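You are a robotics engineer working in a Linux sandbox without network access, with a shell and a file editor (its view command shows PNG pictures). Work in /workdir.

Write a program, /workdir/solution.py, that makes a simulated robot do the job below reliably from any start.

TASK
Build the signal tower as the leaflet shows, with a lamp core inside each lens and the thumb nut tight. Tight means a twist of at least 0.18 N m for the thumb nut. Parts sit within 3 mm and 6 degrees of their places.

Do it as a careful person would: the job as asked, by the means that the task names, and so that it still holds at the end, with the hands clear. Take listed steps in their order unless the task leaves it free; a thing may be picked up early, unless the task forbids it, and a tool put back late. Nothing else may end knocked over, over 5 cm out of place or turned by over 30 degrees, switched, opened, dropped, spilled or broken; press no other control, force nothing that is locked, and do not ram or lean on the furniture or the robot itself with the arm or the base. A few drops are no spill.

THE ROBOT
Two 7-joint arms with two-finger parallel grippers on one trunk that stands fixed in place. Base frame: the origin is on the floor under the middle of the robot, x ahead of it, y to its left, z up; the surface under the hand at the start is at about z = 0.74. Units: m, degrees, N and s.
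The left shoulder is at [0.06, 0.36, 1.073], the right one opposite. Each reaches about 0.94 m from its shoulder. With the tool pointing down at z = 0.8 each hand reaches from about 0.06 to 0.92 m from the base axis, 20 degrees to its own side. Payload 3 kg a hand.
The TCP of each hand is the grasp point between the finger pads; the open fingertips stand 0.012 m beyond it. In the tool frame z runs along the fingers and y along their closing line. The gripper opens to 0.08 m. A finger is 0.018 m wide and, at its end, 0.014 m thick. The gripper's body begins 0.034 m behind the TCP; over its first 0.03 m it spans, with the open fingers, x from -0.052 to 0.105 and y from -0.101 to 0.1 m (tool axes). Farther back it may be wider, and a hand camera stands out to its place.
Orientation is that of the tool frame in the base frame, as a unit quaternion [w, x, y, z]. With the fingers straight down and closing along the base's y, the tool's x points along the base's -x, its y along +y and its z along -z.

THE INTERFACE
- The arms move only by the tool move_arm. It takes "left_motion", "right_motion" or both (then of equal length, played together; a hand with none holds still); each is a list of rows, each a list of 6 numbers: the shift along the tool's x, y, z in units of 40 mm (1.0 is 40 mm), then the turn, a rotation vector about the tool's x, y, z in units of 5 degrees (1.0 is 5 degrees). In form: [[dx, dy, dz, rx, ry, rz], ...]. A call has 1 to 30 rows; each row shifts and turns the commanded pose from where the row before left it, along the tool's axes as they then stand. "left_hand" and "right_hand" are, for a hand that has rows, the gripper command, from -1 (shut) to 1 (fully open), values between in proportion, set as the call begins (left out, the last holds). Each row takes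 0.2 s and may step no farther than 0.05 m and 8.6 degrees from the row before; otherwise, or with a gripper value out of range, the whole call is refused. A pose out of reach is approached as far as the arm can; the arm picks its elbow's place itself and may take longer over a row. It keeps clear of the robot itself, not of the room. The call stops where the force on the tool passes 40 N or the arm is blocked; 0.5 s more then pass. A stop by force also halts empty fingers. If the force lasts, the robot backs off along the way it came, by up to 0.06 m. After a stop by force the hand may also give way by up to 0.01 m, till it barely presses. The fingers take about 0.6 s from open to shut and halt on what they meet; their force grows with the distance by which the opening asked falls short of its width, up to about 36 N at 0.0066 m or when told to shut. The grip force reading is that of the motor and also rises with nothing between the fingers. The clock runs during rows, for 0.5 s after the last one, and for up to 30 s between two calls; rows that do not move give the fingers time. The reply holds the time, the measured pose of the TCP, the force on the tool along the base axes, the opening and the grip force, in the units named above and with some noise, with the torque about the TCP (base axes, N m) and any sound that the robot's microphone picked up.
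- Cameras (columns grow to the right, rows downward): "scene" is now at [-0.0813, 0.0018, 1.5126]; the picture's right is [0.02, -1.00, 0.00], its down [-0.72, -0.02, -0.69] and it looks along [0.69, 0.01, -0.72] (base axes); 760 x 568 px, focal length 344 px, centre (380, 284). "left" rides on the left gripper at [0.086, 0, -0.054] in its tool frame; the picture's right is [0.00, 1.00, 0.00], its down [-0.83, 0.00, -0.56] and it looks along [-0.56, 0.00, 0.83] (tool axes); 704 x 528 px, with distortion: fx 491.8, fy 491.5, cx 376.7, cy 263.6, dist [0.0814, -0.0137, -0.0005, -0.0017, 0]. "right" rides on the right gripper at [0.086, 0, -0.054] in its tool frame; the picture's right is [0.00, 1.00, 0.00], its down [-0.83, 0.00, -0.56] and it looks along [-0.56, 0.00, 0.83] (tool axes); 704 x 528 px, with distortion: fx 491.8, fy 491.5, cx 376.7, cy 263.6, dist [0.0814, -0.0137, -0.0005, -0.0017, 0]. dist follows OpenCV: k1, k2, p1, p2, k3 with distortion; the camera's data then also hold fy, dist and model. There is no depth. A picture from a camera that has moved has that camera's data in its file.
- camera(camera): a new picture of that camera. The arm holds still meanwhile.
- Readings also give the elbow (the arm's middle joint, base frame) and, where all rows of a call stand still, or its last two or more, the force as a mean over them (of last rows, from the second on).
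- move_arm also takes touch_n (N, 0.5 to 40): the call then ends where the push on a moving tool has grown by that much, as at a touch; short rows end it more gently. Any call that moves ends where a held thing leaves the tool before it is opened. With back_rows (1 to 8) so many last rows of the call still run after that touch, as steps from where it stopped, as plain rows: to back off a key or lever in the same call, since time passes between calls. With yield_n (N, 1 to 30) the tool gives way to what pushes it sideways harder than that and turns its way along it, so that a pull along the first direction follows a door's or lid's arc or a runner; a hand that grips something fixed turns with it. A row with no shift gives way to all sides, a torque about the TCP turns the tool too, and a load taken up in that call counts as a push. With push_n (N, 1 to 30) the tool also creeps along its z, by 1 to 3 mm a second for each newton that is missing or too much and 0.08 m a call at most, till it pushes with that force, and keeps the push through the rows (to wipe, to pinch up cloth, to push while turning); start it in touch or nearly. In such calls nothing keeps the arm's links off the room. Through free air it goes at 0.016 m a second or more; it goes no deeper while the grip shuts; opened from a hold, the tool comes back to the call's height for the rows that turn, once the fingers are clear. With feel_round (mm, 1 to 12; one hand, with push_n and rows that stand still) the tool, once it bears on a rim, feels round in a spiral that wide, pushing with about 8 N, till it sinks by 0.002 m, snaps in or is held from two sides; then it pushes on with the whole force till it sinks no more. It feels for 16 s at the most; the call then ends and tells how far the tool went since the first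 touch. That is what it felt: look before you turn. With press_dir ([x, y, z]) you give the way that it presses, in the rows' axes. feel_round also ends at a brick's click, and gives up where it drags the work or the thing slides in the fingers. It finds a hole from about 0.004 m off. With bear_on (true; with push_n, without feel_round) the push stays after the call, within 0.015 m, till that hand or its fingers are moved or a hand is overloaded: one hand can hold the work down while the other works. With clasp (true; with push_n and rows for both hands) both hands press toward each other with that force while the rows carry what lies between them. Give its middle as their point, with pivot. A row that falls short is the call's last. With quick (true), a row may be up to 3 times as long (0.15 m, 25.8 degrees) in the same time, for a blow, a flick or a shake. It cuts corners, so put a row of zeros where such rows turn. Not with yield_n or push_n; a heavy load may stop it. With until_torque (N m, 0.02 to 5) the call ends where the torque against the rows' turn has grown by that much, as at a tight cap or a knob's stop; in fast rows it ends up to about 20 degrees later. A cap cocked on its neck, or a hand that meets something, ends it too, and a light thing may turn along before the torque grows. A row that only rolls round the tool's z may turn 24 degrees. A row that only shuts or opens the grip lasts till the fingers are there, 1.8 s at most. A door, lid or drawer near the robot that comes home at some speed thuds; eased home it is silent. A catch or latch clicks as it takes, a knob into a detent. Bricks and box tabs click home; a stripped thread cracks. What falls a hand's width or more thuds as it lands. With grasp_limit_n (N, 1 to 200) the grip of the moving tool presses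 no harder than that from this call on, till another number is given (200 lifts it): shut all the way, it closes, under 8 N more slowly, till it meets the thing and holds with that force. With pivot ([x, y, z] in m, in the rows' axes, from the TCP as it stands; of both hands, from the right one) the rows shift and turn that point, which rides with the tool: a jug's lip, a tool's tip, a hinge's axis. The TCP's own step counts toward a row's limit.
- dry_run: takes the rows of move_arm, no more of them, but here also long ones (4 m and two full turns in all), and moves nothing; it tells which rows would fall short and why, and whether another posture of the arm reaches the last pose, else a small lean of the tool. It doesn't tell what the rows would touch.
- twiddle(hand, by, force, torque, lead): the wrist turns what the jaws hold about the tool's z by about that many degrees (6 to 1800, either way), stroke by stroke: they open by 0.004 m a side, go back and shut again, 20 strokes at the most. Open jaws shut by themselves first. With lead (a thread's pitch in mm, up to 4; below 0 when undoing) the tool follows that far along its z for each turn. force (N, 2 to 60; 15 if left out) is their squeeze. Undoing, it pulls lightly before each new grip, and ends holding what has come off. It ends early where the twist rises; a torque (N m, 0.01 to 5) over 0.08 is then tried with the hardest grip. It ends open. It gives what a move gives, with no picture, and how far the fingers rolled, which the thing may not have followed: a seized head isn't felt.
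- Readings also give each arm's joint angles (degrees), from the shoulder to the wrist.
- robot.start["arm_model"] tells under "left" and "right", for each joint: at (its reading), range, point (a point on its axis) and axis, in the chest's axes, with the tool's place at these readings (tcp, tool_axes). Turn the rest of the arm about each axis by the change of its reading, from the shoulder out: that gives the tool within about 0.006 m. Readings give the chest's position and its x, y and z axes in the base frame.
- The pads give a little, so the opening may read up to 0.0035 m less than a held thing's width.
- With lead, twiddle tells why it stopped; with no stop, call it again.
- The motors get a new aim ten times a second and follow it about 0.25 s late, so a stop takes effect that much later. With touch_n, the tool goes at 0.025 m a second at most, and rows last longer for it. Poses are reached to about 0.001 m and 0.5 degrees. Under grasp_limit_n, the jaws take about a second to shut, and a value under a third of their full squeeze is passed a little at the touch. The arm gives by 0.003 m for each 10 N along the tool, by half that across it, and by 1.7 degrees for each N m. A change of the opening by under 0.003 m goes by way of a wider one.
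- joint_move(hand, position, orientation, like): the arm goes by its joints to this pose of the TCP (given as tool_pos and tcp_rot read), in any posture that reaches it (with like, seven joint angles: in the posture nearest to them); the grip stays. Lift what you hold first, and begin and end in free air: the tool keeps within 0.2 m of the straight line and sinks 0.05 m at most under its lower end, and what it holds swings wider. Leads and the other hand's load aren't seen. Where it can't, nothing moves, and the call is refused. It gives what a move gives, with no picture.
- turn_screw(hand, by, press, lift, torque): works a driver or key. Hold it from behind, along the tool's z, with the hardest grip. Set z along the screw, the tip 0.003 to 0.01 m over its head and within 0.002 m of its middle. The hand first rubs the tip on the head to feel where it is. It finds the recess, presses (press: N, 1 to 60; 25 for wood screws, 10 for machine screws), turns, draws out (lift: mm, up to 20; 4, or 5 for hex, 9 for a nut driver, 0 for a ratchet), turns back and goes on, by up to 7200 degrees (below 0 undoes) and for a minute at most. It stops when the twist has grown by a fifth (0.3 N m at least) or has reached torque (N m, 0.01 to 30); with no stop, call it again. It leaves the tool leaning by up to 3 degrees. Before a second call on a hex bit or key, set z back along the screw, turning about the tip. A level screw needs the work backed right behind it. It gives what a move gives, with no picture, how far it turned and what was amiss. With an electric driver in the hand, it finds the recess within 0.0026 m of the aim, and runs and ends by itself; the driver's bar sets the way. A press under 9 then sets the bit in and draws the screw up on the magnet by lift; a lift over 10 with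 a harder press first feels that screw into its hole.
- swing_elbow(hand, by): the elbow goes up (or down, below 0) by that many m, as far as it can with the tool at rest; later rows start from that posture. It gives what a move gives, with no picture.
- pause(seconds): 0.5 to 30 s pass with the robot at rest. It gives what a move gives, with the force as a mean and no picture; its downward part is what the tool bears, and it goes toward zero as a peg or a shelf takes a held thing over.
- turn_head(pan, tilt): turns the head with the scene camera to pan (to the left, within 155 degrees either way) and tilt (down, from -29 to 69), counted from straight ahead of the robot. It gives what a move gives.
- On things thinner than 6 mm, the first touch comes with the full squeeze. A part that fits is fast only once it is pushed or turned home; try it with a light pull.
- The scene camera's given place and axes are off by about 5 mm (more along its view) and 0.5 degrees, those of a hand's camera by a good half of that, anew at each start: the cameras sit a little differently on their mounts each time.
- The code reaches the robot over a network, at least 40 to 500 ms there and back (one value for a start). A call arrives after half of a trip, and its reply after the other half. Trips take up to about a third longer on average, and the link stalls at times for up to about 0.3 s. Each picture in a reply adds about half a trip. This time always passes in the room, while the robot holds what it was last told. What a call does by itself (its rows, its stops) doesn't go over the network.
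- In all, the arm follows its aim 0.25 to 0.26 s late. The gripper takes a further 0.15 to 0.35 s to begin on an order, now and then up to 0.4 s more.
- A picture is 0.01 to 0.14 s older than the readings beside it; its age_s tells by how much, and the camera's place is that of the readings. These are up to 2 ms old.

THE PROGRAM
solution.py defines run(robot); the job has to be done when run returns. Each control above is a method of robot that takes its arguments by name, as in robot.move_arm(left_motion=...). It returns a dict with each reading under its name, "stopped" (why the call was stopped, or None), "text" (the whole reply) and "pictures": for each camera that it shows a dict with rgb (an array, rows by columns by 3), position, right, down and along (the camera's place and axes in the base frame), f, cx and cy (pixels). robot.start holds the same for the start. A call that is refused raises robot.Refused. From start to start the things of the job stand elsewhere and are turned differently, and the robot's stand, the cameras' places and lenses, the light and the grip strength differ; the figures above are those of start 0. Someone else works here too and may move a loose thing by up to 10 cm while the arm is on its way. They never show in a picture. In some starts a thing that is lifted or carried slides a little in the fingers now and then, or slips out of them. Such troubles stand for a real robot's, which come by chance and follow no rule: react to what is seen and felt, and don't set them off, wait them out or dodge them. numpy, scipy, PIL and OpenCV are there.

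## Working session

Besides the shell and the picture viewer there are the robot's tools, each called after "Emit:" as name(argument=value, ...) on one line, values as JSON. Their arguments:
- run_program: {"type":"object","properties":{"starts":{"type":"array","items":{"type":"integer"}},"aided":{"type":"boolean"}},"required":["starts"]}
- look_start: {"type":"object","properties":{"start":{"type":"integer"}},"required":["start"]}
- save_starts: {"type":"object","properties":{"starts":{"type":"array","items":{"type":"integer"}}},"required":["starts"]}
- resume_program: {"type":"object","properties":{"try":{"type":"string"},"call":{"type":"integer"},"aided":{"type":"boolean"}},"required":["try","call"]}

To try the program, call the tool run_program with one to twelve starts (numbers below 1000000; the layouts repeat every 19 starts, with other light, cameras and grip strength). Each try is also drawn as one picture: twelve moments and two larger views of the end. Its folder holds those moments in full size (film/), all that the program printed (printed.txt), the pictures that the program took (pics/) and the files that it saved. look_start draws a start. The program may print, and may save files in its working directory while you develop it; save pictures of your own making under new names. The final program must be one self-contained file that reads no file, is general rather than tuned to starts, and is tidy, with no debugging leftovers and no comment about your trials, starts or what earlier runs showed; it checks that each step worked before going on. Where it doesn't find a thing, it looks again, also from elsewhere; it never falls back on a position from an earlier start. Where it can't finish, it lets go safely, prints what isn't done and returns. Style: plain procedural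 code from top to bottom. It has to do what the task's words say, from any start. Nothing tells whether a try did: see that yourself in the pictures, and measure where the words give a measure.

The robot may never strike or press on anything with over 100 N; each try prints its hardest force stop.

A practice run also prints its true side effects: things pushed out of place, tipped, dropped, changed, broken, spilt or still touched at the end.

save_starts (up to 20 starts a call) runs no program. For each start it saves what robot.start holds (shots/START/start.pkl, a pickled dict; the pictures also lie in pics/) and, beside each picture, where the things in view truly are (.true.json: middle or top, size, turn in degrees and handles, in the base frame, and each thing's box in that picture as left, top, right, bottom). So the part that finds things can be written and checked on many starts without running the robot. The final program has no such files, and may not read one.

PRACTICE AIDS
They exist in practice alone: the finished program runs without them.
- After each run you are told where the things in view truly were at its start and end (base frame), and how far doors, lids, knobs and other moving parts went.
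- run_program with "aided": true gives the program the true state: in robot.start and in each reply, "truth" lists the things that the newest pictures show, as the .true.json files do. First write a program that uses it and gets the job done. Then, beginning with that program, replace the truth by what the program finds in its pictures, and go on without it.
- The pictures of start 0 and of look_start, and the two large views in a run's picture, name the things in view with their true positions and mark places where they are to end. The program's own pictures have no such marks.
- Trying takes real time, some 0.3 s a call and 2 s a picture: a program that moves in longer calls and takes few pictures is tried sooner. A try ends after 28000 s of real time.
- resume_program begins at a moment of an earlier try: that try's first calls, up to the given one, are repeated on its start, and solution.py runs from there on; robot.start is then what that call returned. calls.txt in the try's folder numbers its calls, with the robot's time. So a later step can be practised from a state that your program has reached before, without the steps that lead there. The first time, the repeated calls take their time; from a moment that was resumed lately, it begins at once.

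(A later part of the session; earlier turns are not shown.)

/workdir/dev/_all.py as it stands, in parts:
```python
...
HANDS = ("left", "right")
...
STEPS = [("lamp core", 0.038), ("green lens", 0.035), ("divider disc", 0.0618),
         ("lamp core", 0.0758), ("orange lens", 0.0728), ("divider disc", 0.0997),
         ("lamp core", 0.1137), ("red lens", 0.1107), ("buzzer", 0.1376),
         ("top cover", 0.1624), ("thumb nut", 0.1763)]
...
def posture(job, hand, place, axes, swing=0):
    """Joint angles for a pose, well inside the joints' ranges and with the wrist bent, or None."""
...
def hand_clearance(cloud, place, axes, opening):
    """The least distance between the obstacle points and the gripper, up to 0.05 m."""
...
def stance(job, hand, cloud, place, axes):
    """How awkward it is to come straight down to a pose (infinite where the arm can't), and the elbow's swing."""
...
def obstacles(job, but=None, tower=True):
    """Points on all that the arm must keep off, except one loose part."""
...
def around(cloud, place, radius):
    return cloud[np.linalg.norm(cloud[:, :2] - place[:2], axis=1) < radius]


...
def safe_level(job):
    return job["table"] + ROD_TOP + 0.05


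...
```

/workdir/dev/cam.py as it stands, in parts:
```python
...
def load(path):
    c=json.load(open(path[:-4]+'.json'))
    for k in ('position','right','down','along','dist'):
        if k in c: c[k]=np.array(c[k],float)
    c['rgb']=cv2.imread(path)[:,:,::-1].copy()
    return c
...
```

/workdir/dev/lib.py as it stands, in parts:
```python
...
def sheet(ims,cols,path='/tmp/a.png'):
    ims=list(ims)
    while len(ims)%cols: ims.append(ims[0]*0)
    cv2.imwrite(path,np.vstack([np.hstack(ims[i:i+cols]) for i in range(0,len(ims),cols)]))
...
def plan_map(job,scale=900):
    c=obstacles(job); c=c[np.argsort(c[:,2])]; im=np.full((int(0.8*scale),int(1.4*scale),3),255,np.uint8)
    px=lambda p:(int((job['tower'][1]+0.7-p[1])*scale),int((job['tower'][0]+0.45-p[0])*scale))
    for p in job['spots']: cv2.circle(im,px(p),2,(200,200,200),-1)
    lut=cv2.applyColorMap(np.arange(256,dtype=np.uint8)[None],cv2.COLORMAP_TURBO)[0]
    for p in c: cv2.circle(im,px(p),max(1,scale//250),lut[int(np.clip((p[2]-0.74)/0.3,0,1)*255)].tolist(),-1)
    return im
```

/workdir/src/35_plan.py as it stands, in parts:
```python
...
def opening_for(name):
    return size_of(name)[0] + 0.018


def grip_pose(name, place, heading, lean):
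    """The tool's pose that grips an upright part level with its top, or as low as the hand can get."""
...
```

```bash
cd /workdir; for s in 1 2; do echo "--- $s"; grep -v "^  .* move " runs/009_start$s/printed.txt | grep -v "SETTLED\|STOCK" | cut -c1-260; done
```

```text
--- 1
  29.7 CALIBRATED mount=[0.362, 1.386, 1.735, 1.267, 0.398, -0.618] foot=[748.081, 125.173, 740.403] quality=0.949
  57.3 CALIBRATED mount=[-1.124, -0.275, -4.862, 0.965, -4.64, 2.545] foot=[747.478, 125.003, 740.009] quality=0.931
===== step 0 lamp core
  57.3 PLAN LAMP CORE cost=43.641 hand=left lean=0 heading=140 goal heading=120 at=[0.808, 0.384, 0.74]
  80.7 LAST LOOK moved=[-0.1, -0.254, -0.015] scores=[0.87]
  88.5 IN HAND score=0.906 shift=[0.494, 0.011, -1.008] tilt=-0.005
  88.5 ROD shift=[0.696, 0.422, 0.038] points=[94, 27, 42] agree=[0.98, 0.54, 0.81]
  93.9 THREADED under tip=51.191
  96.1 ROD shift=[0.357, 0.05, -0.053] points=[79, 26, 0] agree=[0.82, 0.67, 0.0]
  96.1 SEAT score=0.883 off=[-0.103, -0.538, 0.157] tilt=0.092
===== step 1 green lens
  96.1 PLAN GREEN LENS cost=180.575 hand=right lean=62 heading=60 goal heading=350 at=[0.833, -0.103, 0.74]
 108.8 LAST LOOK moved=[-1.98, -0.457, -1.209] scores=[0.94]
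 125.2 IN HAND score=0.984 shift=[-1.151, 0.14, 0.714] tilt=0.128
 125.2 ROD shift=[-0.167, 0.37, -0.023] points=[54, 0, 0] agree=[0.94, 0.0, 0.0]
 133.4 IN HAND score=0.84 shift=[0.083, 0.022, 0.207] tilt=0.372
 133.4 ROD shift=[-0.477, 0.017, -0.069] points=[25, 7, 0] agree=[0.32, 0.24, 0.0]
 136.9 LENS DOWN over seat=-1.515
 140.1 ROD shift=[-0.511, 0.135, -0.101] points=[42, 12, 30] agree=[0.69, 0.28, 0.73]
 140.1 SEAT score=0.812 off=[0.142, -0.557, -1.35] tilt=1.157
===== step 2 divider disc
 140.1 PLAN DIVIDER DISC cost=55.074 hand=left lean=0 heading=100 goal heading=120 at=[0.625, 0.009, 0.74]
 155.9 LAST LOOK moved=[-0.168, -0.549, 0.047] scores=[0.98, 0.66]
 166.7 IN HAND score=0.825 shift=[0.178, 0.109, 0.129] tilt=0.777
 166.7 ROD shift=[0.414, -0.122, 0.017] points=[72, 22, 46] agree=[0.75, 0.46, 0.92]
 170.8 THREADED under tip=45.724
 172.7 ROD shift=[0.329, -0.117, -0.007] points=[70, 18, 0] agree=[0.73, 0.44, 0.0]
 172.7 SEAT score=0.883 off=[0.351, -0.504, 0.071] tilt=0.371
===== step 3 lamp core
 172.7 PLAN LAMP CORE cost=46.768 hand=left lean=0 heading=140 goal heading=120 at=[0.708, 0.388, 0.74]
 180.3 LAST LOOK moved=[0.284, -0.321, 0.398] scores=[0.94]
 190.3 IN HAND score=0.852 shift=[0.46, 0.017, -0.488] tilt=0.021
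 190.3 ROD shift=[0.389, 0.03, 0.036] points=[70, 19, 47] agree=[0.73, 0.38, 0.69]
 194.7 THREADED under tip=53.212
 196.9 ROD shift=[0.42, -0.132, -0.01] points=[69, 16, 0] agree=[0.72, 0.38, 0.0]
 196.9 SEAT score=0.849 off=[-0.389, -0.348, 0.286] tilt=0.111
===== step 4 orange lens
 196.9 PLAN ORANGE LENS cost=44.63 hand=left lean=62 heading=60 goal heading=60 at=[0.617, 0.089, 0.74]
 204.5 LAST LOOK moved=[-0.68, 0.614, -0.486] scores=[0.88]
 213.8 IN HAND score=0.919 shift=[-1.028, 0.231, 0.617] tilt=0.439
 213.8 ROD shift=[0.265, -0.23, 0.001] points=[55, 0, 0] agree=[0.95, 0.0, 0.0]
 220.5 IN HAND score=0.838 shift=[0.053, 0.004, 0.246] tilt=0.547
 220.5 ROD shift=[-0.123, 0.019, 0.113] points=[6, 7, 25] agree=[0.07, 0.08, 0.42]
 225.9 LENS DOWN over seat=-0.933
 229.1 ROD shift=[0.051, -0.121, -0.054] points=[20, 3, 12] agree=[0.33, 0.06, 0.19]
 229.1 SEAT score=0.906 off=[0.367, 0.647, -1.259] tilt=0.905
===== step 5 divider disc
 229.1 PLAN DIVIDER DISC cost=46.492 hand=left lean=15 heading=140 goal heading=110 at=[0.639, 0.311, 0.74]
 236.5 LAST LOOK moved=[0.615, -0.21, -0.54] scores=[0.91, 0.7]
 244.6 IN HAND score=0.797 shift=[-0.421, 0.027, 0.362] tilt=0.395
 244.6 ROD shift=[0.747, 0.043, 0.027] points=[65, 2, 13] agree=[0.68, 0.04, 0.23]
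 248.9 THREADED under tip=48.152
 251.1 ROD shift=[0.169, -0.123, 0.051] points=[65, 7, 6] agree=[0.68, 0.15, 0.17]
 251.1 SEAT score=0.869 off=[0.461, -0.254, -0.301] tilt=0.146
===== step 6 lamp core
 251.1 PLAN LAMP CORE cost=113.039 hand=left lean=0 heading=110 goal heading=120 at=[0.719, 0.047, 0.74]
 257.9 LAST LOOK moved=[-0.159, -0.182, 0.17] scores=[0.89]
 266.6 IN HAND score=0.831 shift=[0.016, 0.051, -0.766] tilt=-0.091
 266.6 ROD shift=[0.304, 0.122, -0.059] points=[69, 12, 45] agree=[0.72, 0.23, 0.79]
 272.1 THREADED under tip=52.133
 274.2 ROD shift=[0.262, -0.189, -0.044] points=[70, 8, 12] agree=[0.73, 0.2, 0.42]
 274.2 SEAT score=0.869 off=[0.271, -0.101, 0.493] tilt=0.058
===== step 7 red lens
 274.2 PLAN RED LENS cost=162.553 hand=right lean=62 heading=60 goal heading=340 at=[0.827, 0.022, 0.74]
 287.7 LAST LOOK moved=[-2.951, -1.187, -0.98] scores=[0.87]
Step 8, red lens: the right arm did not get to where it should
   310.8 join r n=0 p=[631.9, 288.4, 980.1] hd=10 ln=61.8 gap=49.4 F=[0.8, -0.3, 0.3] T=0.01 q=[52, 52, 0, 67, -80, 37, -79] {'hand': 'right', 'position': [0.6315, 0.2883, 0.9802], 'orientation': [-0.044, 0.855, 0.073, 0.512], 'like': [52.17156409661723, 51.57
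 312.7 IN HAND score=0.823 shift=[-0.547, -0.064, 0.507] tilt=0.101
 336.3 SEAT score=0.27 off=[1.059, 0.475, 1.261] tilt=0.385
 350.6 PLAN RED LENS cost=43.153 hand=left lean=62 heading=270 goal heading=60 at=[0.642, 0.29, 0.74]
 365.4 LAST LOOK moved=[-1.482, 0.278, -0.15] scores=[0.87]
 380.6 IN HAND score=0.89 shift=[-0.663, 0.139, 0.782] tilt=-0.001
 380.6 ROD shift=[0.192, -0.085, -0.007] points=[12, 0, 0] agree=[0.21, 0.0, 0.0]
 385.8 IN HAND score=0.867 shift=[-0.006, -0.019, 0.061] tilt=0.119
 385.8 ROD shift=[-0.042, -0.002, 0.004] points=[1, 0, 0] agree=[0.02, 0.0, 0.0]
 388.2 LENS DOWN over seat=-1.057
 391.5 ROD shift=[0.183, -0.099, -0.003] points=[10, 0, 0] agree=[0.17, 0.0, 0.0]
 391.5 SEAT score=0.897 off=[0.323, 0.573, -1.273] tilt=0.597
===== step 8 buzzer
 391.5 PLAN BUZZER cost=35.432 hand=left lean=0 heading=100 goal heading=120 at=[0.712, -0.049, 0.74]
 397.9 LAST LOOK moved=[-0.74, -1.107, 0.388] scores=[0.9]
 406.5 IN HAND score=0.87 shift=[1.251, 0.03, -0.581] tilt=0.066
 406.5 ROD shift=[-0.05, 0.211, -0.05] points=[69, 3, 17] agree=[0.72, 0.06, 0.33]
 412.0 THREADED under tip=51.526
 414.2 ROD shift=[0.292, -0.514, 0.055] points=[69, 5, 22] agree=[0.72, 0.08, 0.44]
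 414.2 SEAT score=0.856 off=[-0.006, 0.613, 0.351] tilt=0.131
===== step 9 top cover
 414.2 PLAN TOP COVER cost=120.178 hand=left lean=0 heading=200 goal heading=120 at=[0.814, 0.214, 0.74]
   422.3 join l n=0 p=[814.2, 216.4, 980.2] hd=-160 ln=0.3 gap=68.6 F=[0.5, -0.5, 0.1] T=-0.05 q=[-14, 57, 47, 58, -39, 79, 45] {'hand': 'left', 'position': [0.8142, 0.2155, 0.9797], 'orientation': [0.0, -0.174, 0.985, 0.0], 'like': [-15.726400255321199, 57.44
 424.3 LAST LOOK moved=[-0.331, 0.448, 0.399] scores=[0.98, 0.59]
 436.7 IN HAND score=0.964 shift=[0.073, -0.01, -0.221] tilt=0.06
 436.7 ROD shift=[0.466, 0.073, 0.014] points=[69, 0, 0] agree=[0.72, 0.0, 0.0]
 440.2 THREADED under tip=27.579
 442.4 ROD shift=[0.35, -0.077, -0.01] points=[69, 0, 0] agree=[0.72, 0.0, 0.0]
 442.4 SEAT score=0.928 off=[0.315, 0.059, -0.024] tilt=0.142
===== step 10 thumb nut
 442.4 PLAN THUMB NUT cost=57.66 hand=left lean=0 heading=160 goal heading=120 at=[0.829, 0.279, 0.74]
 448.5 LAST LOOK moved=[0.014, 0.289, 0.169] scores=[0.93]
 460.7 IN HAND score=0.847 shift=[0.284, 0.01, 0.018] tilt=0.38
 460.7 ROD shift=[0.312, -0.078, 0.026] points=[69, 0, 0] agree=[0.72, 0.0, 0.0]
 464.5 THREADED under tip=7.226
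 465.7 NUT score=0.805 off=[0.264, -0.157, 6.811]
   533.0 twid l n=0 p=[747.4, 126.1, 937.4] hd=-51 ln=-0.1 gap=38.9 F=[-0.3, -0.8, 0.9] T=0.04 q=[-11, 48, 43, 80, -34, 65, -194] {'hand': 'left', 'by': 1800, 'force': 12, 'torque': 0.26, 'lead': 1}  ['fingers rolled: 1070.0', 'strokes: 7']
 533.0 NUT score=0.801 off=[-0.166, 0.144, 3.337]
   597.4 twid l n=0 p=[747.8, 125.2, 934.0] hd=-51 ln=-0.3 gap=38.9 F=[1.1, -0.3, 0.3] T=-0.03 q=[-9, 47, 39, 79, -31, 65, -196] {'hand': 'left', 'by': 1800, 'force': 12, 'torque': 0.26, 'lead': 1}  ['fingers rolled: 900.0', 'strokes: 6']
 597.4 NUT score=0.749 off=[-0.177, 0.455, 0.785]
   635.1 twid l n=0 p=[747.4, 125.1, 933.5] hd=12 ln=-0.2 gap=38.7 F=[0.1, -0.2, 0.0] T=0.01 q=[-2, 44, 29, 80, -22, 63, -138] {'hand': 'left', 'by': 1800, 'force': 12, 'torque': 0.26, 'lead': 1} STOP it turns too hard, or the strokes slip, at about 0.19 N m [
 635.1 NUT score=0.751 off=[-0.437, -0.184, 0.129]
   705.1 twid l n=0 p=[746.2, 126.0, 935.1] hd=-47 ln=0.1 gap=39.4 F=[0.6, 0.6, 0.2] T=0.02 q=[-9, 46, 38, 80, -30, 64, -194] {'hand': 'left', 'by': 1800, 'force': 12, 'torque': 0.26, 'lead': 1}  ['fingers rolled: 960.0', 'strokes: 6']
 705.1 NUT score=0.72 off=[-0.173, 0.432, 0.142]
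   774.0 twid l n=0 p=[747.7, 125.5, 936.6] hd=-48 ln=0.9 gap=40.3 F=[1.0, 1.0, 0.0] T=0.01 q=[-9, 46, 38, 80, -29, 63, -194] {'hand': 'left', 'by': 1800, 'force': 12, 'torque': 0.26, 'lead': 1}  ['fingers rolled: 900.0', 'strokes: 6']
 774.0 NUT score=0.763 off=[-0.035, 0.478, 0.207]
   844.4 twid l n=0 p=[746.8, 125.7, 933.6] hd=-48 ln=0.3 gap=39.4 F=[-0.1, -0.1, -1.2] T=-0.01 q=[-9, 46, 38, 80, -30, 64, -194] {'hand': 'left', 'by': 1800, 'force': 12, 'torque': 0.26, 'lead': 1}  ['fingers rolled: 900.0', 'strokes: 6']
 844.4 NUT score=0.745 off=[-0.175, 0.375, 0.029]
   870.5 twid l n=0 p=[747.7, 124.9, 933.5] hd=60 ln=0.1 gap=39.8 F=[-0.2, -0.2, -0.5] T=0.0 q=[4, 42, 20, 80, -15, 61, -94] {'hand': 'left', 'by': 1800, 'force': 12, 'torque': 0.26, 'lead': 1} STOP the twist at the wrist rose to the torque asked for ['fingers
 870.5 NUT score=0.683 off=[-0.275, -0.419, -0.136]
 871.8 ROD shift=[0.476, -0.213, -0.011] points=[69, 0, 0] agree=[0.72, 0.0, 0.0]
 871.8 SEAT score=0.91 off=[-0.422, -0.389, -0.2] tilt=0.786
--- 2
  32.4 CALIBRATED mount=[1.719, 1.107, 3.126, -1.955, 0.444, -1.577] foot=[647.764, -25.221, 739.751] quality=0.956
  57.1 CALIBRATED mount=[0.345, 0.249, 3.997, -0.162, 3.386, -3.991] foot=[648.318, -24.063, 739.409] quality=0.969
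===== step 0 lamp core
  57.1 PLAN LAMP CORE cost=43.228 hand=left lean=0 heading=90 goal heading=100 at=[0.571, -0.19, 0.74]
  82.9 LAST LOOK moved=[-0.398, -1.296, 0.391] scores=[0.94]
  92.7 IN HAND score=0.819 shift=[0.553, -0.05, -0.995] tilt=0.053
  92.7 ROD shift=[-0.034, -0.12, -0.043] points=[82, 27, 46] agree=[0.96, 0.54, 0.79]
  98.1 THREADED under tip=52.301
 100.3 ROD shift=[0.031, 0.081, 0.039] points=[79, 26, 0] agree=[0.82, 0.67, 0.0]
 100.3 SEAT score=0.84 off=[0.496, -0.272, 0.347] tilt=0.04
===== step 1 green lens
 100.3 PLAN GREEN LENS cost=93.07 hand=right lean=62 heading=100 goal heading=310 at=[0.736, -0.26, 0.74]
 111.7 LAST LOOK moved=[-0.586, 0.42, -0.717] scores=[0.97]
 125.6 IN HAND score=0.932 shift=[-0.01, -0.18, -0.468] tilt=0.572
 125.6 ROD shift=[-0.096, 0.398, -0.013] points=[52, 0, 0] agree=[0.9, 0.0, 0.0]
 133.8 IN HAND score=0.81 shift=[0.097, -0.028, 0.185] tilt=0.504
 133.8 ROD shift=[-0.075, -0.093, 0.01] points=[24, 3, 0] agree=[0.31, 0.07, 0.0]
 138.3 LENS DOWN over seat=0.002
 141.5 ROD shift=[-0.111, -0.037, 0.058] points=[42, 10, 13] agree=[0.69, 0.25, 0.31]
 141.5 SEAT score=0.812 off=[-0.862, 0.071, -0.304] tilt=0.748
===== step 2 divider disc
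 141.5 PLAN DIVIDER DISC cost=51.038 hand=left lean=0 heading=120 goal heading=100 at=[0.726, 0.194, 0.74]
 156.8 LAST LOOK moved=[-4.547, 2.161, -0.039] scores=[0.0, 0.03]
Step 3, divider disc: the divider disc is no longer where it was
 173.1 PLAN DIVIDER DISC cost=46.719 hand=left lean=15 heading=120 goal heading=100 at=[0.669, 0.224, 0.74]
 191.3 LAST LOOK moved=[-0.069, -0.405, 0.091] scores=[0.97, 0.74]
 201.1 IN HAND score=0.768 shift=[-0.234, 0.094, 0.196] tilt=-0.077
 201.1 ROD shift=[0.178, 0.096, 0.065] points=[76, 10, 17] agree=[0.79, 0.19, 0.31]
 205.1 THREADED under tip=36.35
 207.2 ROD shift=[0.007, -0.081, 0.038] points=[67, 17, 18] agree=[0.7, 0.41, 0.59]
 207.2 SEAT score=0.851 off=[-0.168, -0.645, 0.099] tilt=0.114
===== step 3 lamp core
 207.2 PLAN LAMP CORE cost=47.864 hand=left lean=15 heading=130 goal heading=100 at=[0.524, 0.021, 0.74]
 214.5 LAST LOOK moved=[-0.601, 0.139, 0.347] scores=[0.88]
 224.5 IN HAND score=0.815 shift=[0.107, 0.115, -0.618] tilt=0.008
 224.5 ROD shift=[-0.044, 0.25, -0.059] points=[70, 17, 48] agree=[0.73, 0.31, 0.79]
 230.9 THREADED under tip=51.276
 233.1 ROD shift=[0.074, -0.075, 0.043] points=[66, 14, 0] agree=[0.69, 0.37, 0.0]
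 233.1 SEAT score=0.758 off=[-0.587, -0.095, 0.653] tilt=0.128
===== step 4 orange lens
 233.1 PLAN ORANGE LENS cost=42.524 hand=left lean=62 heading=80 goal heading=250 at=[0.602, 0.274, 0.74]
 239.1 LAST LOOK moved=[-0.8, -0.233, 0.234] scores=[0.8]
 253.9 IN HAND score=0.927 shift=[-0.034, -0.013, 0.196] tilt=0.307
 253.9 ROD shift=[-0.082, 0.148, 0.001] points=[53, 0, 0] agree=[0.92, 0.0, 0.0]
 261.5 IN HAND score=0.847 shift=[0.032, 0.004, 0.074] tilt=0.216
 261.5 ROD shift=[-0.088, 0.104, 0.252] points=[6, 12, 35] agree=[0.07, 0.21, 0.62]
 265.9 LENS DOWN over seat=-0.292
 269.1 ROD shift=[0.04, 0.038, 0.218] points=[20, 14, 33] agree=[0.33, 0.23, 0.58]
 269.1 SEAT score=0.962 off=[0.022, -0.216, -0.365] tilt=0.42
===== step 5 divider disc
 269.1 PLAN DIVIDER DISC cost=49.518 hand=left lean=0 heading=80 goal heading=100 at=[0.543, -0.255, 0.74]
 279.1 LAST LOOK moved=[-0.053, -1.33, 0.113] scores=[0.96, 0.62]
 292.9 IN HAND score=0.777 shift=[0.131, 0.017, -0.081] tilt=0.258
 292.9 ROD shift=[0.179, -0.217, -0.008] points=[68, 15, 48] agree=[0.71, 0.29, 0.77]
 298.3 THREADED under tip=24.623
 300.3 ROD shift=[0.009, 0.144, -0.004] points=[70, 14, 37] agree=[0.73, 0.31, 0.95]
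 300.3 SEAT score=0.926 off=[-0.371, -0.345, 0.081] tilt=0.178
===== step 6 lamp core
 300.3 PLAN LAMP CORE cost=111.375 hand=left lean=0 heading=170 goal heading=100 at=[0.739, 0.028, 0.74]
   308.5 join l n=0 p=[736.8, 29.0, 980.3] hd=170 ln=-0.0 gap=40.4 F=[0.2, 0.7, 0.4] T=-0.01 q=[-3, 54, 49, 66, -38, 76, 32] {'hand': 'left', 'position': [0.7367, 0.0287, 0.9803], 'orientation': [0.0, 0.089, 0.996, -0.002], 'like': [-3.4067418502240745, 53.984
 310.5 LAST LOOK moved=[-0.722, 0.6, 0.53] scores=[0.95]
 321.4 IN HAND score=0.913 shift=[0.283, -0.054, -0.65] tilt=-0.143
 321.4 ROD shift=[0.035, -0.13, -0.024] points=[68, 11, 47] agree=[0.71, 0.23, 0.9]
 328.8 THREADED under tip=54.645
 330.9 ROD shift=[0.249, -0.098, 0.06] points=[69, 8, 10] agree=[0.72, 0.2, 0.35]
 330.9 SEAT score=0.862 off=[-0.665, -0.276, 0.715] tilt=0.087
===== step 7 red lens
 330.9 PLAN RED LENS cost=76.4 hand=right lean=62 heading=60 goal heading=310 at=[0.725, -0.174, 0.74]
 343.4 LAST LOOK moved=[-1.16, -0.804, -0.274] scores=[0.96]
 359.0 IN HAND score=0.907 shift=[0.229, -0.059, 0.361] tilt=0.749
 359.0 ROD shift=[-0.056, -0.019, 0.006] points=[12, 0, 0] agree=[0.21, 0.0, 0.0]
 364.1 IN HAND score=0.912 shift=[0.115, 0.004, 0.264] tilt=0.738
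 364.1 ROD shift=[0.0, 0.0, 0.0] points=[0, 0, 0] agree=[0.0, 0.0, 0.0]
 366.5 LENS DOWN over seat=0.867
 369.6 ROD shift=[-0.094, 0.043, 0.013] points=[9, 0, 0] agree=[0.15, 0.0, 0.0]
 369.6 SEAT score=0.975 off=[0.183, 0.033, -0.725] tilt=1.51
===== step 8 buzzer
 369.6 PLAN BUZZER cost=48.245 hand=right lean=0 heading=230 goal heading=250 at=[0.664, 0.09, 0.74]
 376.9 LAST LOOK moved=[-0.172, 1.47, 0.625] scores=[0.93]
 386.9 IN HAND score=0.845 shift=[0.007, -0.137, -1.266] tilt=0.005
 386.9 ROD shift=[-0.102, -0.134, -0.076] points=[69, 4, 23] agree=[0.72, 0.08, 0.48]
 391.3 THREADED under tip=48.938
 393.5 ROD shift=[-0.095, 0.011, 0.042] points=[69, 5, 23] agree=[0.72, 0.1, 0.48]
 393.5 SEAT score=0.809 off=[0.041, 0.321, 0.702] tilt=0.104
===== step 9 top cover
 393.5 PLAN TOP COVER cost=88.698 hand=left lean=15 heading=80 goal heading=100 at=[0.577, -0.091, 0.74]
 407.3 LAST LOOK moved=[-0.685, 0.319, 0.403] scores=[0.99, 0.74]
 416.1 IN HAND score=0.931 shift=[0.31, 0.025, -0.067] tilt=-0.079
 416.1 ROD shift=[0.13, 0.177, 0.022] points=[65, 0, 0] agree=[0.68, 0.0, 0.0]
 421.0 THREADED under tip=27.354
 423.0 ROD shift=[-0.025, 0.235, 0.017] points=[64, 0, 0] agree=[0.67, 0.0, 0.0]
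 423.0 SEAT score=0.82 off=[0.899, -0.46, 0.358] tilt=0.08
===== step 10 thumb nut
 423.0 PLAN THUMB NUT cost=77.597 hand=right lean=0 heading=260 goal heading=250 at=[0.588, -0.35, 0.74]
 433.9 LAST LOOK moved=[-0.22, 0.967, -0.236] scores=[0.94]
 448.0 IN HAND score=0.771 shift=[0.444, -0.029, -0.908] tilt=0.582
 448.0 ROD shift=[0.057, -0.234, -0.009] points=[69, 0, 0] agree=[0.72, 0.0, 0.0]
 450.9 THREADED under tip=6.698
 452.1 NUT score=0.724 off=[-0.085, -0.483, 6.618]
   522.5 twid r n=0 p=[648.1, -24.6, 937.9] hd=79 ln=-0.2 gap=39.7 F=[0.0, 0.4, 0.8] T=-0.03 q=[57, 35, -32, 95, 21, 56, 118] {'hand': 'right', 'by': 1800, 'force': 12, 'torque': 0.26, 'lead': 1}  ['fingers rolled: 1070.0', 'strokes: 7']
 522.5 NUT score=0.81 off=[-0.111, 0.044, 3.78]
   589.0 twid r n=0 p=[647.9, -25.0, 934.7] hd=87 ln=0.2 gap=39.0 F=[0.9, -0.2, 0.0] T=-0.04 q=[42, 31, -14, 96, 9, 54, 117] {'hand': 'right', 'by': 1800, 'force': 12, 'torque': 0.26, 'lead': 1}  ['fingers rolled: 890.0', 'strokes: 6']
 589.0 NUT score=0.653 off=[-0.104, -0.185, 1.217]
   641.3 twid r n=0 p=[647.5, -25.1, 933.1] hd=-165 ln=-0.3 gap=39.7 F=[-0.6, -0.3, -0.9] T=0.0 q=[25, 30, 6, 97, -4, 53, 17] {'hand': 'right', 'by': 1800, 'force': 12, 'torque': 0.26, 'lead': 1} STOP the twist at the wrist rose to the torque asked for ['finge
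 641.3 NUT score=0.629 off=[-0.001, -0.196, 0.1]
 642.9 ROD shift=[-0.072, -0.068, 0.007] points=[69, 0, 0] agree=[0.72, 0.0, 0.0]
 642.9 SEAT score=0.825 off=[0.457, -0.044, 0.052] tilt=0.345
```

```bash
cd /workdir && for s in 1 2 3 5; do ls -l --time-style=full-iso runs/009_start$s/pics | awk '{print $7,$9}' | sort | sed -n '2p;$p'; ls -l --time-style=full-iso runs/009_start$s/*.pkl | awk '{print $7}' | cut -c1-8| tr '\n' ' '; echo; done; for s in 3 5; do echo "--- $s"; grep -v "^  .* move " runs/009_start$s/printed.txt | grep -v "SETTLED\|STOCK\|ROD" | cut -c1-200; done; grep -B8 -A3 "^Step 8" runs/009_start1/printed.txt | cut -c1-330
```

```text
00:00:00.000000000 000_left.json
00:00:00.000000000 302_left.png
20:21:41 20:22:41 20:23:58 20:24:49 20:25:33 20:26:37 20:27:17 20:28:03 20:31:24 20:32:07 20:33:00 
00:00:00.000000000 000_left.json
00:00:00.000000000 285_right.png
20:21:41 20:22:49 20:24:00 20:25:49 20:26:34 20:27:45 20:28:37 20:29:28 20:30:42 20:31:23 20:32:17 
00:00:00.000000000 000_left.json
00:00:00.000000000 247_right.png
20:21:47 20:24:01 20:24:58 20:26:06 20:26:54 20:28:05 20:28:55 
00:00:00.000000000 000_left.json
00:00:00.000000000 278_right.png
20:21:42 20:22:54 20:23:56 20:24:46 20:25:43 20:26:49 20:27:34 20:28:21 20:29:31 20:30:27 
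--- 3
  35.6 CALIBRATED mount=[0.528, -1.884, -6.665, -0.697, 3.275, -0.586] foot=[697.867, 75.298, 740.063] quality=0.953
  63.9 CALIBRATED mount=[1.493, 1.428, -0.426, 2.655, 5.632, 4.977] foot=[698.47, 74.14, 739.056] quality=0.966
===== step 0 lamp core
  63.9 PLAN LAMP CORE cost=37.292 hand=right lean=0 heading=270 goal heading=260 at=[0.595, 0.179, 0.74]
  86.9 LAST LOOK moved=[-1.493, -0.191, 0.001] scores=[0.03]
Step 1, lamp core: the lamp core is no longer where it was
 106.3 PLAN LAMP CORE cost=41.268 hand=right lean=0 heading=300 goal heading=260 at=[0.608, 0.107, 0.74]
 129.5 LAST LOOK moved=[-0.805, -0.376, -0.461] scores=[0.95]
 140.8 IN HAND score=0.867 shift=[0.736, 0.06, -1.174] tilt=0.141
 148.7 THREADED under tip=50.727
 151.4 SEAT score=0.752 off=[0.69, -0.227, 0.34] tilt=0.27
===== step 1 green lens
 151.4 PLAN GREEN LENS cost=46.621 hand=right lean=62 heading=320 goal heading=320 at=[0.598, 0.024, 0.74]
 159.7 LAST LOOK moved=[-0.33, -0.337, -1.09] scores=[0.96]
 167.9 IN HAND score=0.968 shift=[-0.405, 0.096, 0.176] tilt=0.227
 177.1 IN HAND score=0.857 shift=[0.114, -0.005, 0.078] tilt=0.451
 181.8 LENS DOWN over seat=-0.548
 185.7 SEAT score=0.836 off=[-0.094, -0.279, -1.007] tilt=0.874
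===== step 2 divider disc
 185.7 PLAN DIVIDER DISC cost=42.68 hand=left lean=0 heading=90 goal heading=110 at=[0.579, -0.17, 0.74]
 201.0 LAST LOOK moved=[-0.929, 1.148, 0.42] scores=[0.98, 0.55]
 214.6 IN HAND score=0.805 shift=[0.374, -0.012, -1.035] tilt=0.734
 223.3 THREADED under tip=43.064
 226.0 SEAT score=0.842 off=[0.48, -0.295, 0.167] tilt=0.797
===== step 3 lamp core
 226.0 PLAN LAMP CORE cost=49.927 hand=left lean=0 heading=70 goal heading=110 at=[0.736, 0.25, 0.74]
 234.4 LAST LOOK moved=[-1.05, -0.862, 0.384] scores=[0.85]
 244.4 IN HAND score=0.865 shift=[0.658, 0.039, -1.011] tilt=0.091
 251.1 THREADED under tip=52.589
 253.7 SEAT score=0.898 off=[-0.031, 0.628, 0.442] tilt=0.073
===== step 4 orange lens
 253.7 PLAN ORANGE LENS cost=158.945 hand=left lean=62 heading=280 goal heading=260 at=[0.729, 0.316, 0.74]
 264.4 LAST LOOK moved=[-0.316, -0.092, 0.367] scores=[0.99]
 275.0 IN HAND score=0.87 shift=[0.126, 0.092, 0.077] tilt=-0.079
 282.5 IN HAND score=0.753 shift=[-0.021, -0.006, -0.113] tilt=-0.321
 289.8 LENS DOWN over seat=0.066
 293.7 SEAT score=0.95 off=[0.04, 0.125, 0.092] tilt=0.925
===== step 5 divider disc
 293.7 PLAN DIVIDER DISC cost=47.192 hand=left lean=15 heading=140 goal heading=110 at=[0.662, 0.399, 0.74]
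 303.4 LAST LOOK moved=[-0.402, -0.475, 0.363] scores=[0.85, 0.72]
 313.0 IN HAND score=0.896 shift=[0.324, -0.059, -0.408] tilt=1.057
 321.9 THREADED under tip=43.745
 324.6 SEAT score=0.914 off=[0.517, -0.012, -0.109] tilt=0.383
===== step 6 lamp core
Step 7, lamp core: no lamp core was found where a hand can take it
Step 7, lamp core: no lamp core was found where a hand can take it
Step 7, lamp core: no lamp core was found where a hand can take it
Step 7, lamp core: no lamp core was found where a hand can take it
Step 7, lamp core: no lamp core was found where a hand can take it
Step 7, lamp core: no lamp core was found where a hand can take it
Not done: the lamp core could not be put in place
--- 5
  31.3 CALIBRATED mount=[0.713, -0.803, 2.538, -0.074, 0.891, 3.786] foot=[648.058, 25.011, 740.185] quality=0.964
  56.5 CALIBRATED mount=[2.245, 1.748, 3.996, -5.235, 3.347, 3.185] foot=[647.99, 24.277, 738.955] quality=0.957
===== step 0 lamp core
  56.5 PLAN LAMP CORE cost=59.572 hand=left lean=0 heading=190 goal heading=110 at=[0.71, 0.183, 0.74]
  83.2 LAST LOOK moved=[-0.829, 0.412, 0.677] scores=[0.93]
  94.3 IN HAND score=0.77 shift=[-0.04, -0.237, -0.969] tilt=-0.039
  99.9 THREADED under tip=49.533
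 102.1 SEAT score=0.778 off=[0.334, 0.507, 0.327] tilt=0.09
===== step 1 green lens
 102.1 PLAN GREEN LENS cost=174.58 hand=right lean=62 heading=90 goal heading=110 at=[0.69, -0.056, 0.74]
 113.8 LAST LOOK moved=[-0.672, -0.016, -0.893] scores=[0.96]
 122.5 IN HAND score=0.734 shift=[-0.375, 0.039, -0.128] tilt=-0.776
 130.8 IN HAND score=0.751 shift=[-0.164, 0.021, -0.096] tilt=-0.669
 133.5 LENS DOWN over seat=0.103
 136.7 SEAT score=0.923 off=[0.18, -1.163, 0.183] tilt=0.577
===== step 2 divider disc
 136.7 PLAN DIVIDER DISC cost=47.13 hand=left lean=0 heading=80 goal heading=110 at=[0.524, -0.179, 0.74]
 150.1 LAST LOOK moved=[0.174, 0.462, 0.412] scores=[0.98, 0.6]
 160.4 IN HAND score=0.791 shift=[-0.089, -0.222, -0.648] tilt=0.994
 165.8 THREADED under tip=44.146
 168.0 SEAT score=0.833 off=[-0.034, -0.198, -0.041] tilt=0.593
===== step 3 lamp core
 168.0 PLAN LAMP CORE cost=133.356 hand=left lean=45 heading=70 goal heading=270 at=[0.611, -0.04, 0.74]
 177.5 LAST LOOK moved=[-0.189, 0.257, 0.623] scores=[0.87]
 190.9 IN HAND score=0.575 shift=[-0.779, -0.126, 0.567] tilt=0.274
 190.9 IN HAND WIDE score=0.681 shift=[-1.693, -0.131, 1.302] tilt=0.432
 196.3 THREADED under tip=54.914
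 198.6 SEAT score=0.704 off=[-0.192, -0.333, 1.971] tilt=0.425
===== step 4 orange lens
 198.6 PLAN ORANGE LENS cost=39.777 hand=left lean=62 heading=260 goal heading=50 at=[0.522, 0.232, 0.74]
 205.1 LAST LOOK moved=[-0.562, 0.51, 0.425] scores=[1.0]
 218.8 IN HAND score=0.862 shift=[0.19, -0.214, 0.595] tilt=0.483
 225.5 IN HAND score=0.804 shift=[0.005, -0.029, 0.152] tilt=0.135
 229.1 LENS DOWN over seat=-0.045
 232.3 SEAT score=0.952 off=[-0.474, -0.912, -0.236] tilt=0.899
===== step 5 divider disc
 232.3 PLAN DIVIDER DISC cost=49.457 hand=left lean=15 heading=140 goal heading=110 at=[0.522, 0.065, 0.74]
 240.3 LAST LOOK moved=[0.018, 0.62, 0.344] scores=[0.92, 0.7]
 249.1 IN HAND score=0.733 shift=[-0.913, -0.197, -0.373] tilt=-0.339
 253.6 THREADED under tip=47.279
 255.8 SEAT score=0.835 off=[-0.046, -0.046, 0.06] tilt=0.41
===== step 6 lamp core
 255.8 PLAN LAMP CORE cost=327.874 hand=left lean=0 heading=150 goal heading=110 at=[0.73, 0.045, 0.74]
   263.5 join l n=0 p=[729.7, 45.8, 979.7] hd=150 ln=-0.1 gap=40.1 F=[-0.3, 0.3, 0.8] T=0.01 q=[-8, 52, 52, 71, -40, 75, 13] {'hand': 'left', 'position': [0.7296, 0.0456, 0.9799], 'orientation': [0.00
 265.5 LAST LOOK moved=[-0.071, 0.57, 0.867] scores=[0.95]
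 275.0 IN HAND score=0.86 shift=[0.192, -0.15, -0.892] tilt=0.107
 280.5 THREADED under tip=51.508
 282.9 SEAT score=0.849 off=[0.352, 0.21, 0.699] tilt=0.157
===== step 7 red lens
 282.9 PLAN RED LENS cost=113.567 hand=right lean=62 heading=290 goal heading=110 at=[0.611, -0.264, 0.74]
 294.6 LAST LOOK moved=[0.064, 0.663, -1.162] scores=[0.96]
 307.8 IN HAND score=0.725 shift=[-0.253, -0.097, -0.398] tilt=-0.806
 313.0 IN HAND score=0.677 shift=[-0.017, -0.007, -0.263] tilt=-0.543
 313.0 IN HAND WIDE score=0.794 shift=[-0.257, 0.045, -2.384] tilt=-5.712
 315.8 LENS DOWN over seat=4.744
 318.8 SEAT score=0.963 off=[-0.003, 0.552, 0.114] tilt=0.187
===== step 8 buzzer
 318.8 PLAN BUZZER cost=45.15 hand=left lean=0 heading=90 goal heading=110 at=[0.638, -0.147, 0.74]
 331.5 LAST LOOK moved=[-0.327, 0.825, 1.106] scores=[0.86]
 341.9 IN HAND score=0.835 shift=[0.408, -0.239, -0.945] tilt=-0.04
 348.6 THREADED under tip=51.656
 350.8 SEAT score=0.815 off=[-0.556, -0.084, 0.576] tilt=0.11
===== step 9 top cover
Step 10, top cover: no top cover was found where a hand can take it
Step 10, top cover: no top cover was found where a hand can take it
Step 10, top cover: no top cover was found where a hand can take it
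Step 10, top cover: no top cover was found where a hand can take it
Step 10, top cover: no top cover was found where a hand can take it
Step 10, top cover: no top cover was found where a hand can take it
Not done: the top cover could not be put in place
   288.9 move r n=2 p=[822.8, 15.7, 809.4] hd=60 ln=62.0 gap=68.0 F=[0.0, -0.3, -0.3] T=0.04 q=[36, 69, -21, 63, 114, 41, 64]   
 288.9 SETTLED tries=1 left=[-0.781, -0.051, -0.407]
   291.2 move r n=2 p=[821.4, 17.6, 771.0] hd=60 ln=62.0 gap=68.0 F=[-0.3, 1.2, -0.3] T=-0.01 q=[35, 74, -20, 58, 116, 40, 62] {'touch_n': 5}  
   292.2 move r n=2 p=[822.6, 15.9, 770.0] hd=60 ln=62.0 gap=68.0 F=[-0.1, 0.8, -0.2] T=0.03 q=[34, 74, -20, 58, 115, 40, 62]   
 292.2 SETTLED tries=1 left=[-0.581, -0.251, -1.007]
   293.9 move r n=1 p=[822.7, 16.2, 769.8] hd=60 ln=62.1 gap=49.4 F=[-0.4, -1.0, 0.0] T=0.01 q=[34, 74, -20, 58, 115, 40, 62] {'grasp_limit_n': 20.0, 'right_hand': -1.0}  
   300.0 move r n=30 p=[792.3, 57.8, 978.5] hd=177 ln=-0.5 gap=49.4 F=[0.9, 0.1, -0.8] T=0.01 q=[34, 72, -34, 26, 54, 78, 20]   ['right hand out of reach, approached as far as the arm can: row 25 (row 25: the arm is stretched; short by 0.002 m and 3.0 degrees)']
   300.9 move r n=22 p=[791.6, 57.8, 979.1] hd=178 ln=-0.9 gap=49.4 F=[0.9, -0.4, -1.6] T=0.01 q=[34, 71, -32, 26, 52, 78, 19]   ['right hand out of reach, approached as far as the arm can: row 1 (row 1: the arm is stretched; short by 0.003 m and 6.0 degrees)']
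Step 8, red lens: the right arm did not get to where it should
   308.4 move r n=30 p=[631.5, 288.3, 980.2] hd=10 ln=61.8 gap=49.4 F=[0.1, 0.1, -0.4] T=-0.01 q=[81, 62, -48, 72, -28, 19, -97]   
   310.8 join r n=0 p=[631.9, 288.4, 980.1] hd=10 ln=61.8 gap=49.4 F=[0.8, -0.3, 0.3] T=0.01 q=[52, 52, 0, 67, -80, 37, -79] {'hand': 'right', 'position': [0.6315, 0.2883, 0.9802], 'orientation': [-0.044, 0.855, 0.073, 0.512], 'like': [52.17156409661723, 51.57576901513215, 0.0, 67.10309089236799, -80.31672258599811, 37.067046592
   312.7 move r n=7 p=[630.2, 287.2, 813.5] hd=10 ln=62.1 gap=49.4 F=[-0.3, 0.6, 0.8] T=0.02 q=[55, 70, -5, 56, -87, 34, -66]   
```

```bash
cd /workdir && cat > /tmp/t.py <<'E'
exec(open('/workdir/dev/lib.py').read())
ims=[]
for r,k in (('009_start3',6),('009_start5',9)):
    job=pickle.load(open(f'runs/{r}/job{k:02d}.pkl','rb'))
    fs=sorted(glob.glob(f'runs/{r}/pics/*_left.png'))
    ims.append(cv2.resize(cv2.imread(fs[-1])[::-1,::-1],(840,630)))
    ims.append(cv2.resize(plan_map(job,900)[:630,200:1040],(840,630)))
    name=STEPS[k][0]; part=[p for p in job['loose'] if p['name']==name][0]; print(part)
    cloud=obstacles(job,but=part)
    for hand in HANDS:
      for lean in (-15,0,15,30,45,62):
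        row=''
        for h in range(0,360,10):
            pose=grip_pose(name,part['place'],h,lean)
            room=hand_clearance(around(cloud,part['place'],0.25),*pose,opening_for(name))
            q=posture(job,hand,*pose); hi=posture(job,hand,np.append(pose[0][:2],safe_level(job)),pose[1])
            row+= 'h' if room<0.003 else 'r' if q is None else 'R' if hi is None else 'a' if stance(job,hand,cloud,*pose)[0]==np.inf else '#'
        print(hand,lean,row)
sheet(ims,2)
E
python /tmp/t.py
```

```text
{'name': 'lamp core', 'place': array([0.8703, 0.3526, 0.7396]), 'scores': {'lamp core': 0.9638888888888889}}
left -15 hhhhhhhhhhhhhhhhhhhhhhhhhhhhhhhhhhhh
left 0 hhhhhhhhhhhhhhhhhhhhhhhhhhrhhhhhhhhh
left 15 hhhhhhhhhhhhhhhhhhhhhhhhhhrhhhhhhhhh
left 30 hhhhhhhhhhhhhhhhhhhhhhhhhhhhhhhhhhhh
left 45 hhhhhhhhhhhhhhhhhhhhhhhhhhhhhhhhhhhh
left 62 hhhhhhhhhhhhhhhhhhhhhhhhhhhhhhhhhhhh
right -15 hhhhhhhhhhhhhhhhhhhhhhhhhhhhhhhhhhhh
right 0 hhhhhhhhhhhhhhhhhhhhhhhhhhrhhhhhhhhh
right 15 hhhhhhhhhhhhhhhhhhhhhhhhhhrhhhhhhhhh
right 30 hhhhhhhhhhhhhhhhhhhhhhhhhhhhhhhhhhhh
right 45 hhhhhhhhhhhhhhhhhhhhhhhhhhhhhhhhhhhh
right 62 hhhhhhhhhhhhhhhhhhhhhhhhhhhhhhhhhhhh
{'name': 'top cover', 'place': array([0.8757, 0.2844, 0.7396]), 'scores': {'top cover': 0.9144444444444445, 'divider disc': 0.775}}
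left -15 hhhhhhhhhhhhhhhhhhhhhhhhhhhhhhhhhhhh
left 0 hhhhhhhhhhhhhhhhhhhhhhhhhhhhhhhhhhhh
left 15 hhhhhhhhhhhhhhhhhhhhhhhhhhhhhhhhhhhh
left 30 hhhhhhhhhhhhhhhhhhhhhhhhhhhhhhhhhhhh
left 45 hhhhhhhhhhhhhhhhhhhhhhhhhhhhhhhhhhhh
left 62 hhhhhhhhhhhhhhhhhhhhhhhhhhhhhhhhhhhh
right -15 hhhhhhhhhhhhhhhhhhhhhhhhhhhhhhhhhhhh
right 0 hhhhhhhhhhhhhhhhhhhhhhhhhhhhhhhhhhhh
right 15 hhhhhhhhhhhhhhhhhhhhhhhhhhhhhhhhhhhh
right 30 hhhhhhhhhhhhhhhhhhhhhhhhhhhhhhhhhhhh
right 45 hhhhhhhhhhhhhhhhhhhhhhhhhhhhhhhhhhhh
right 62 hhhhhhhhhhhhhhhhhhhhhhhhhhhhhhhhhhhh
```

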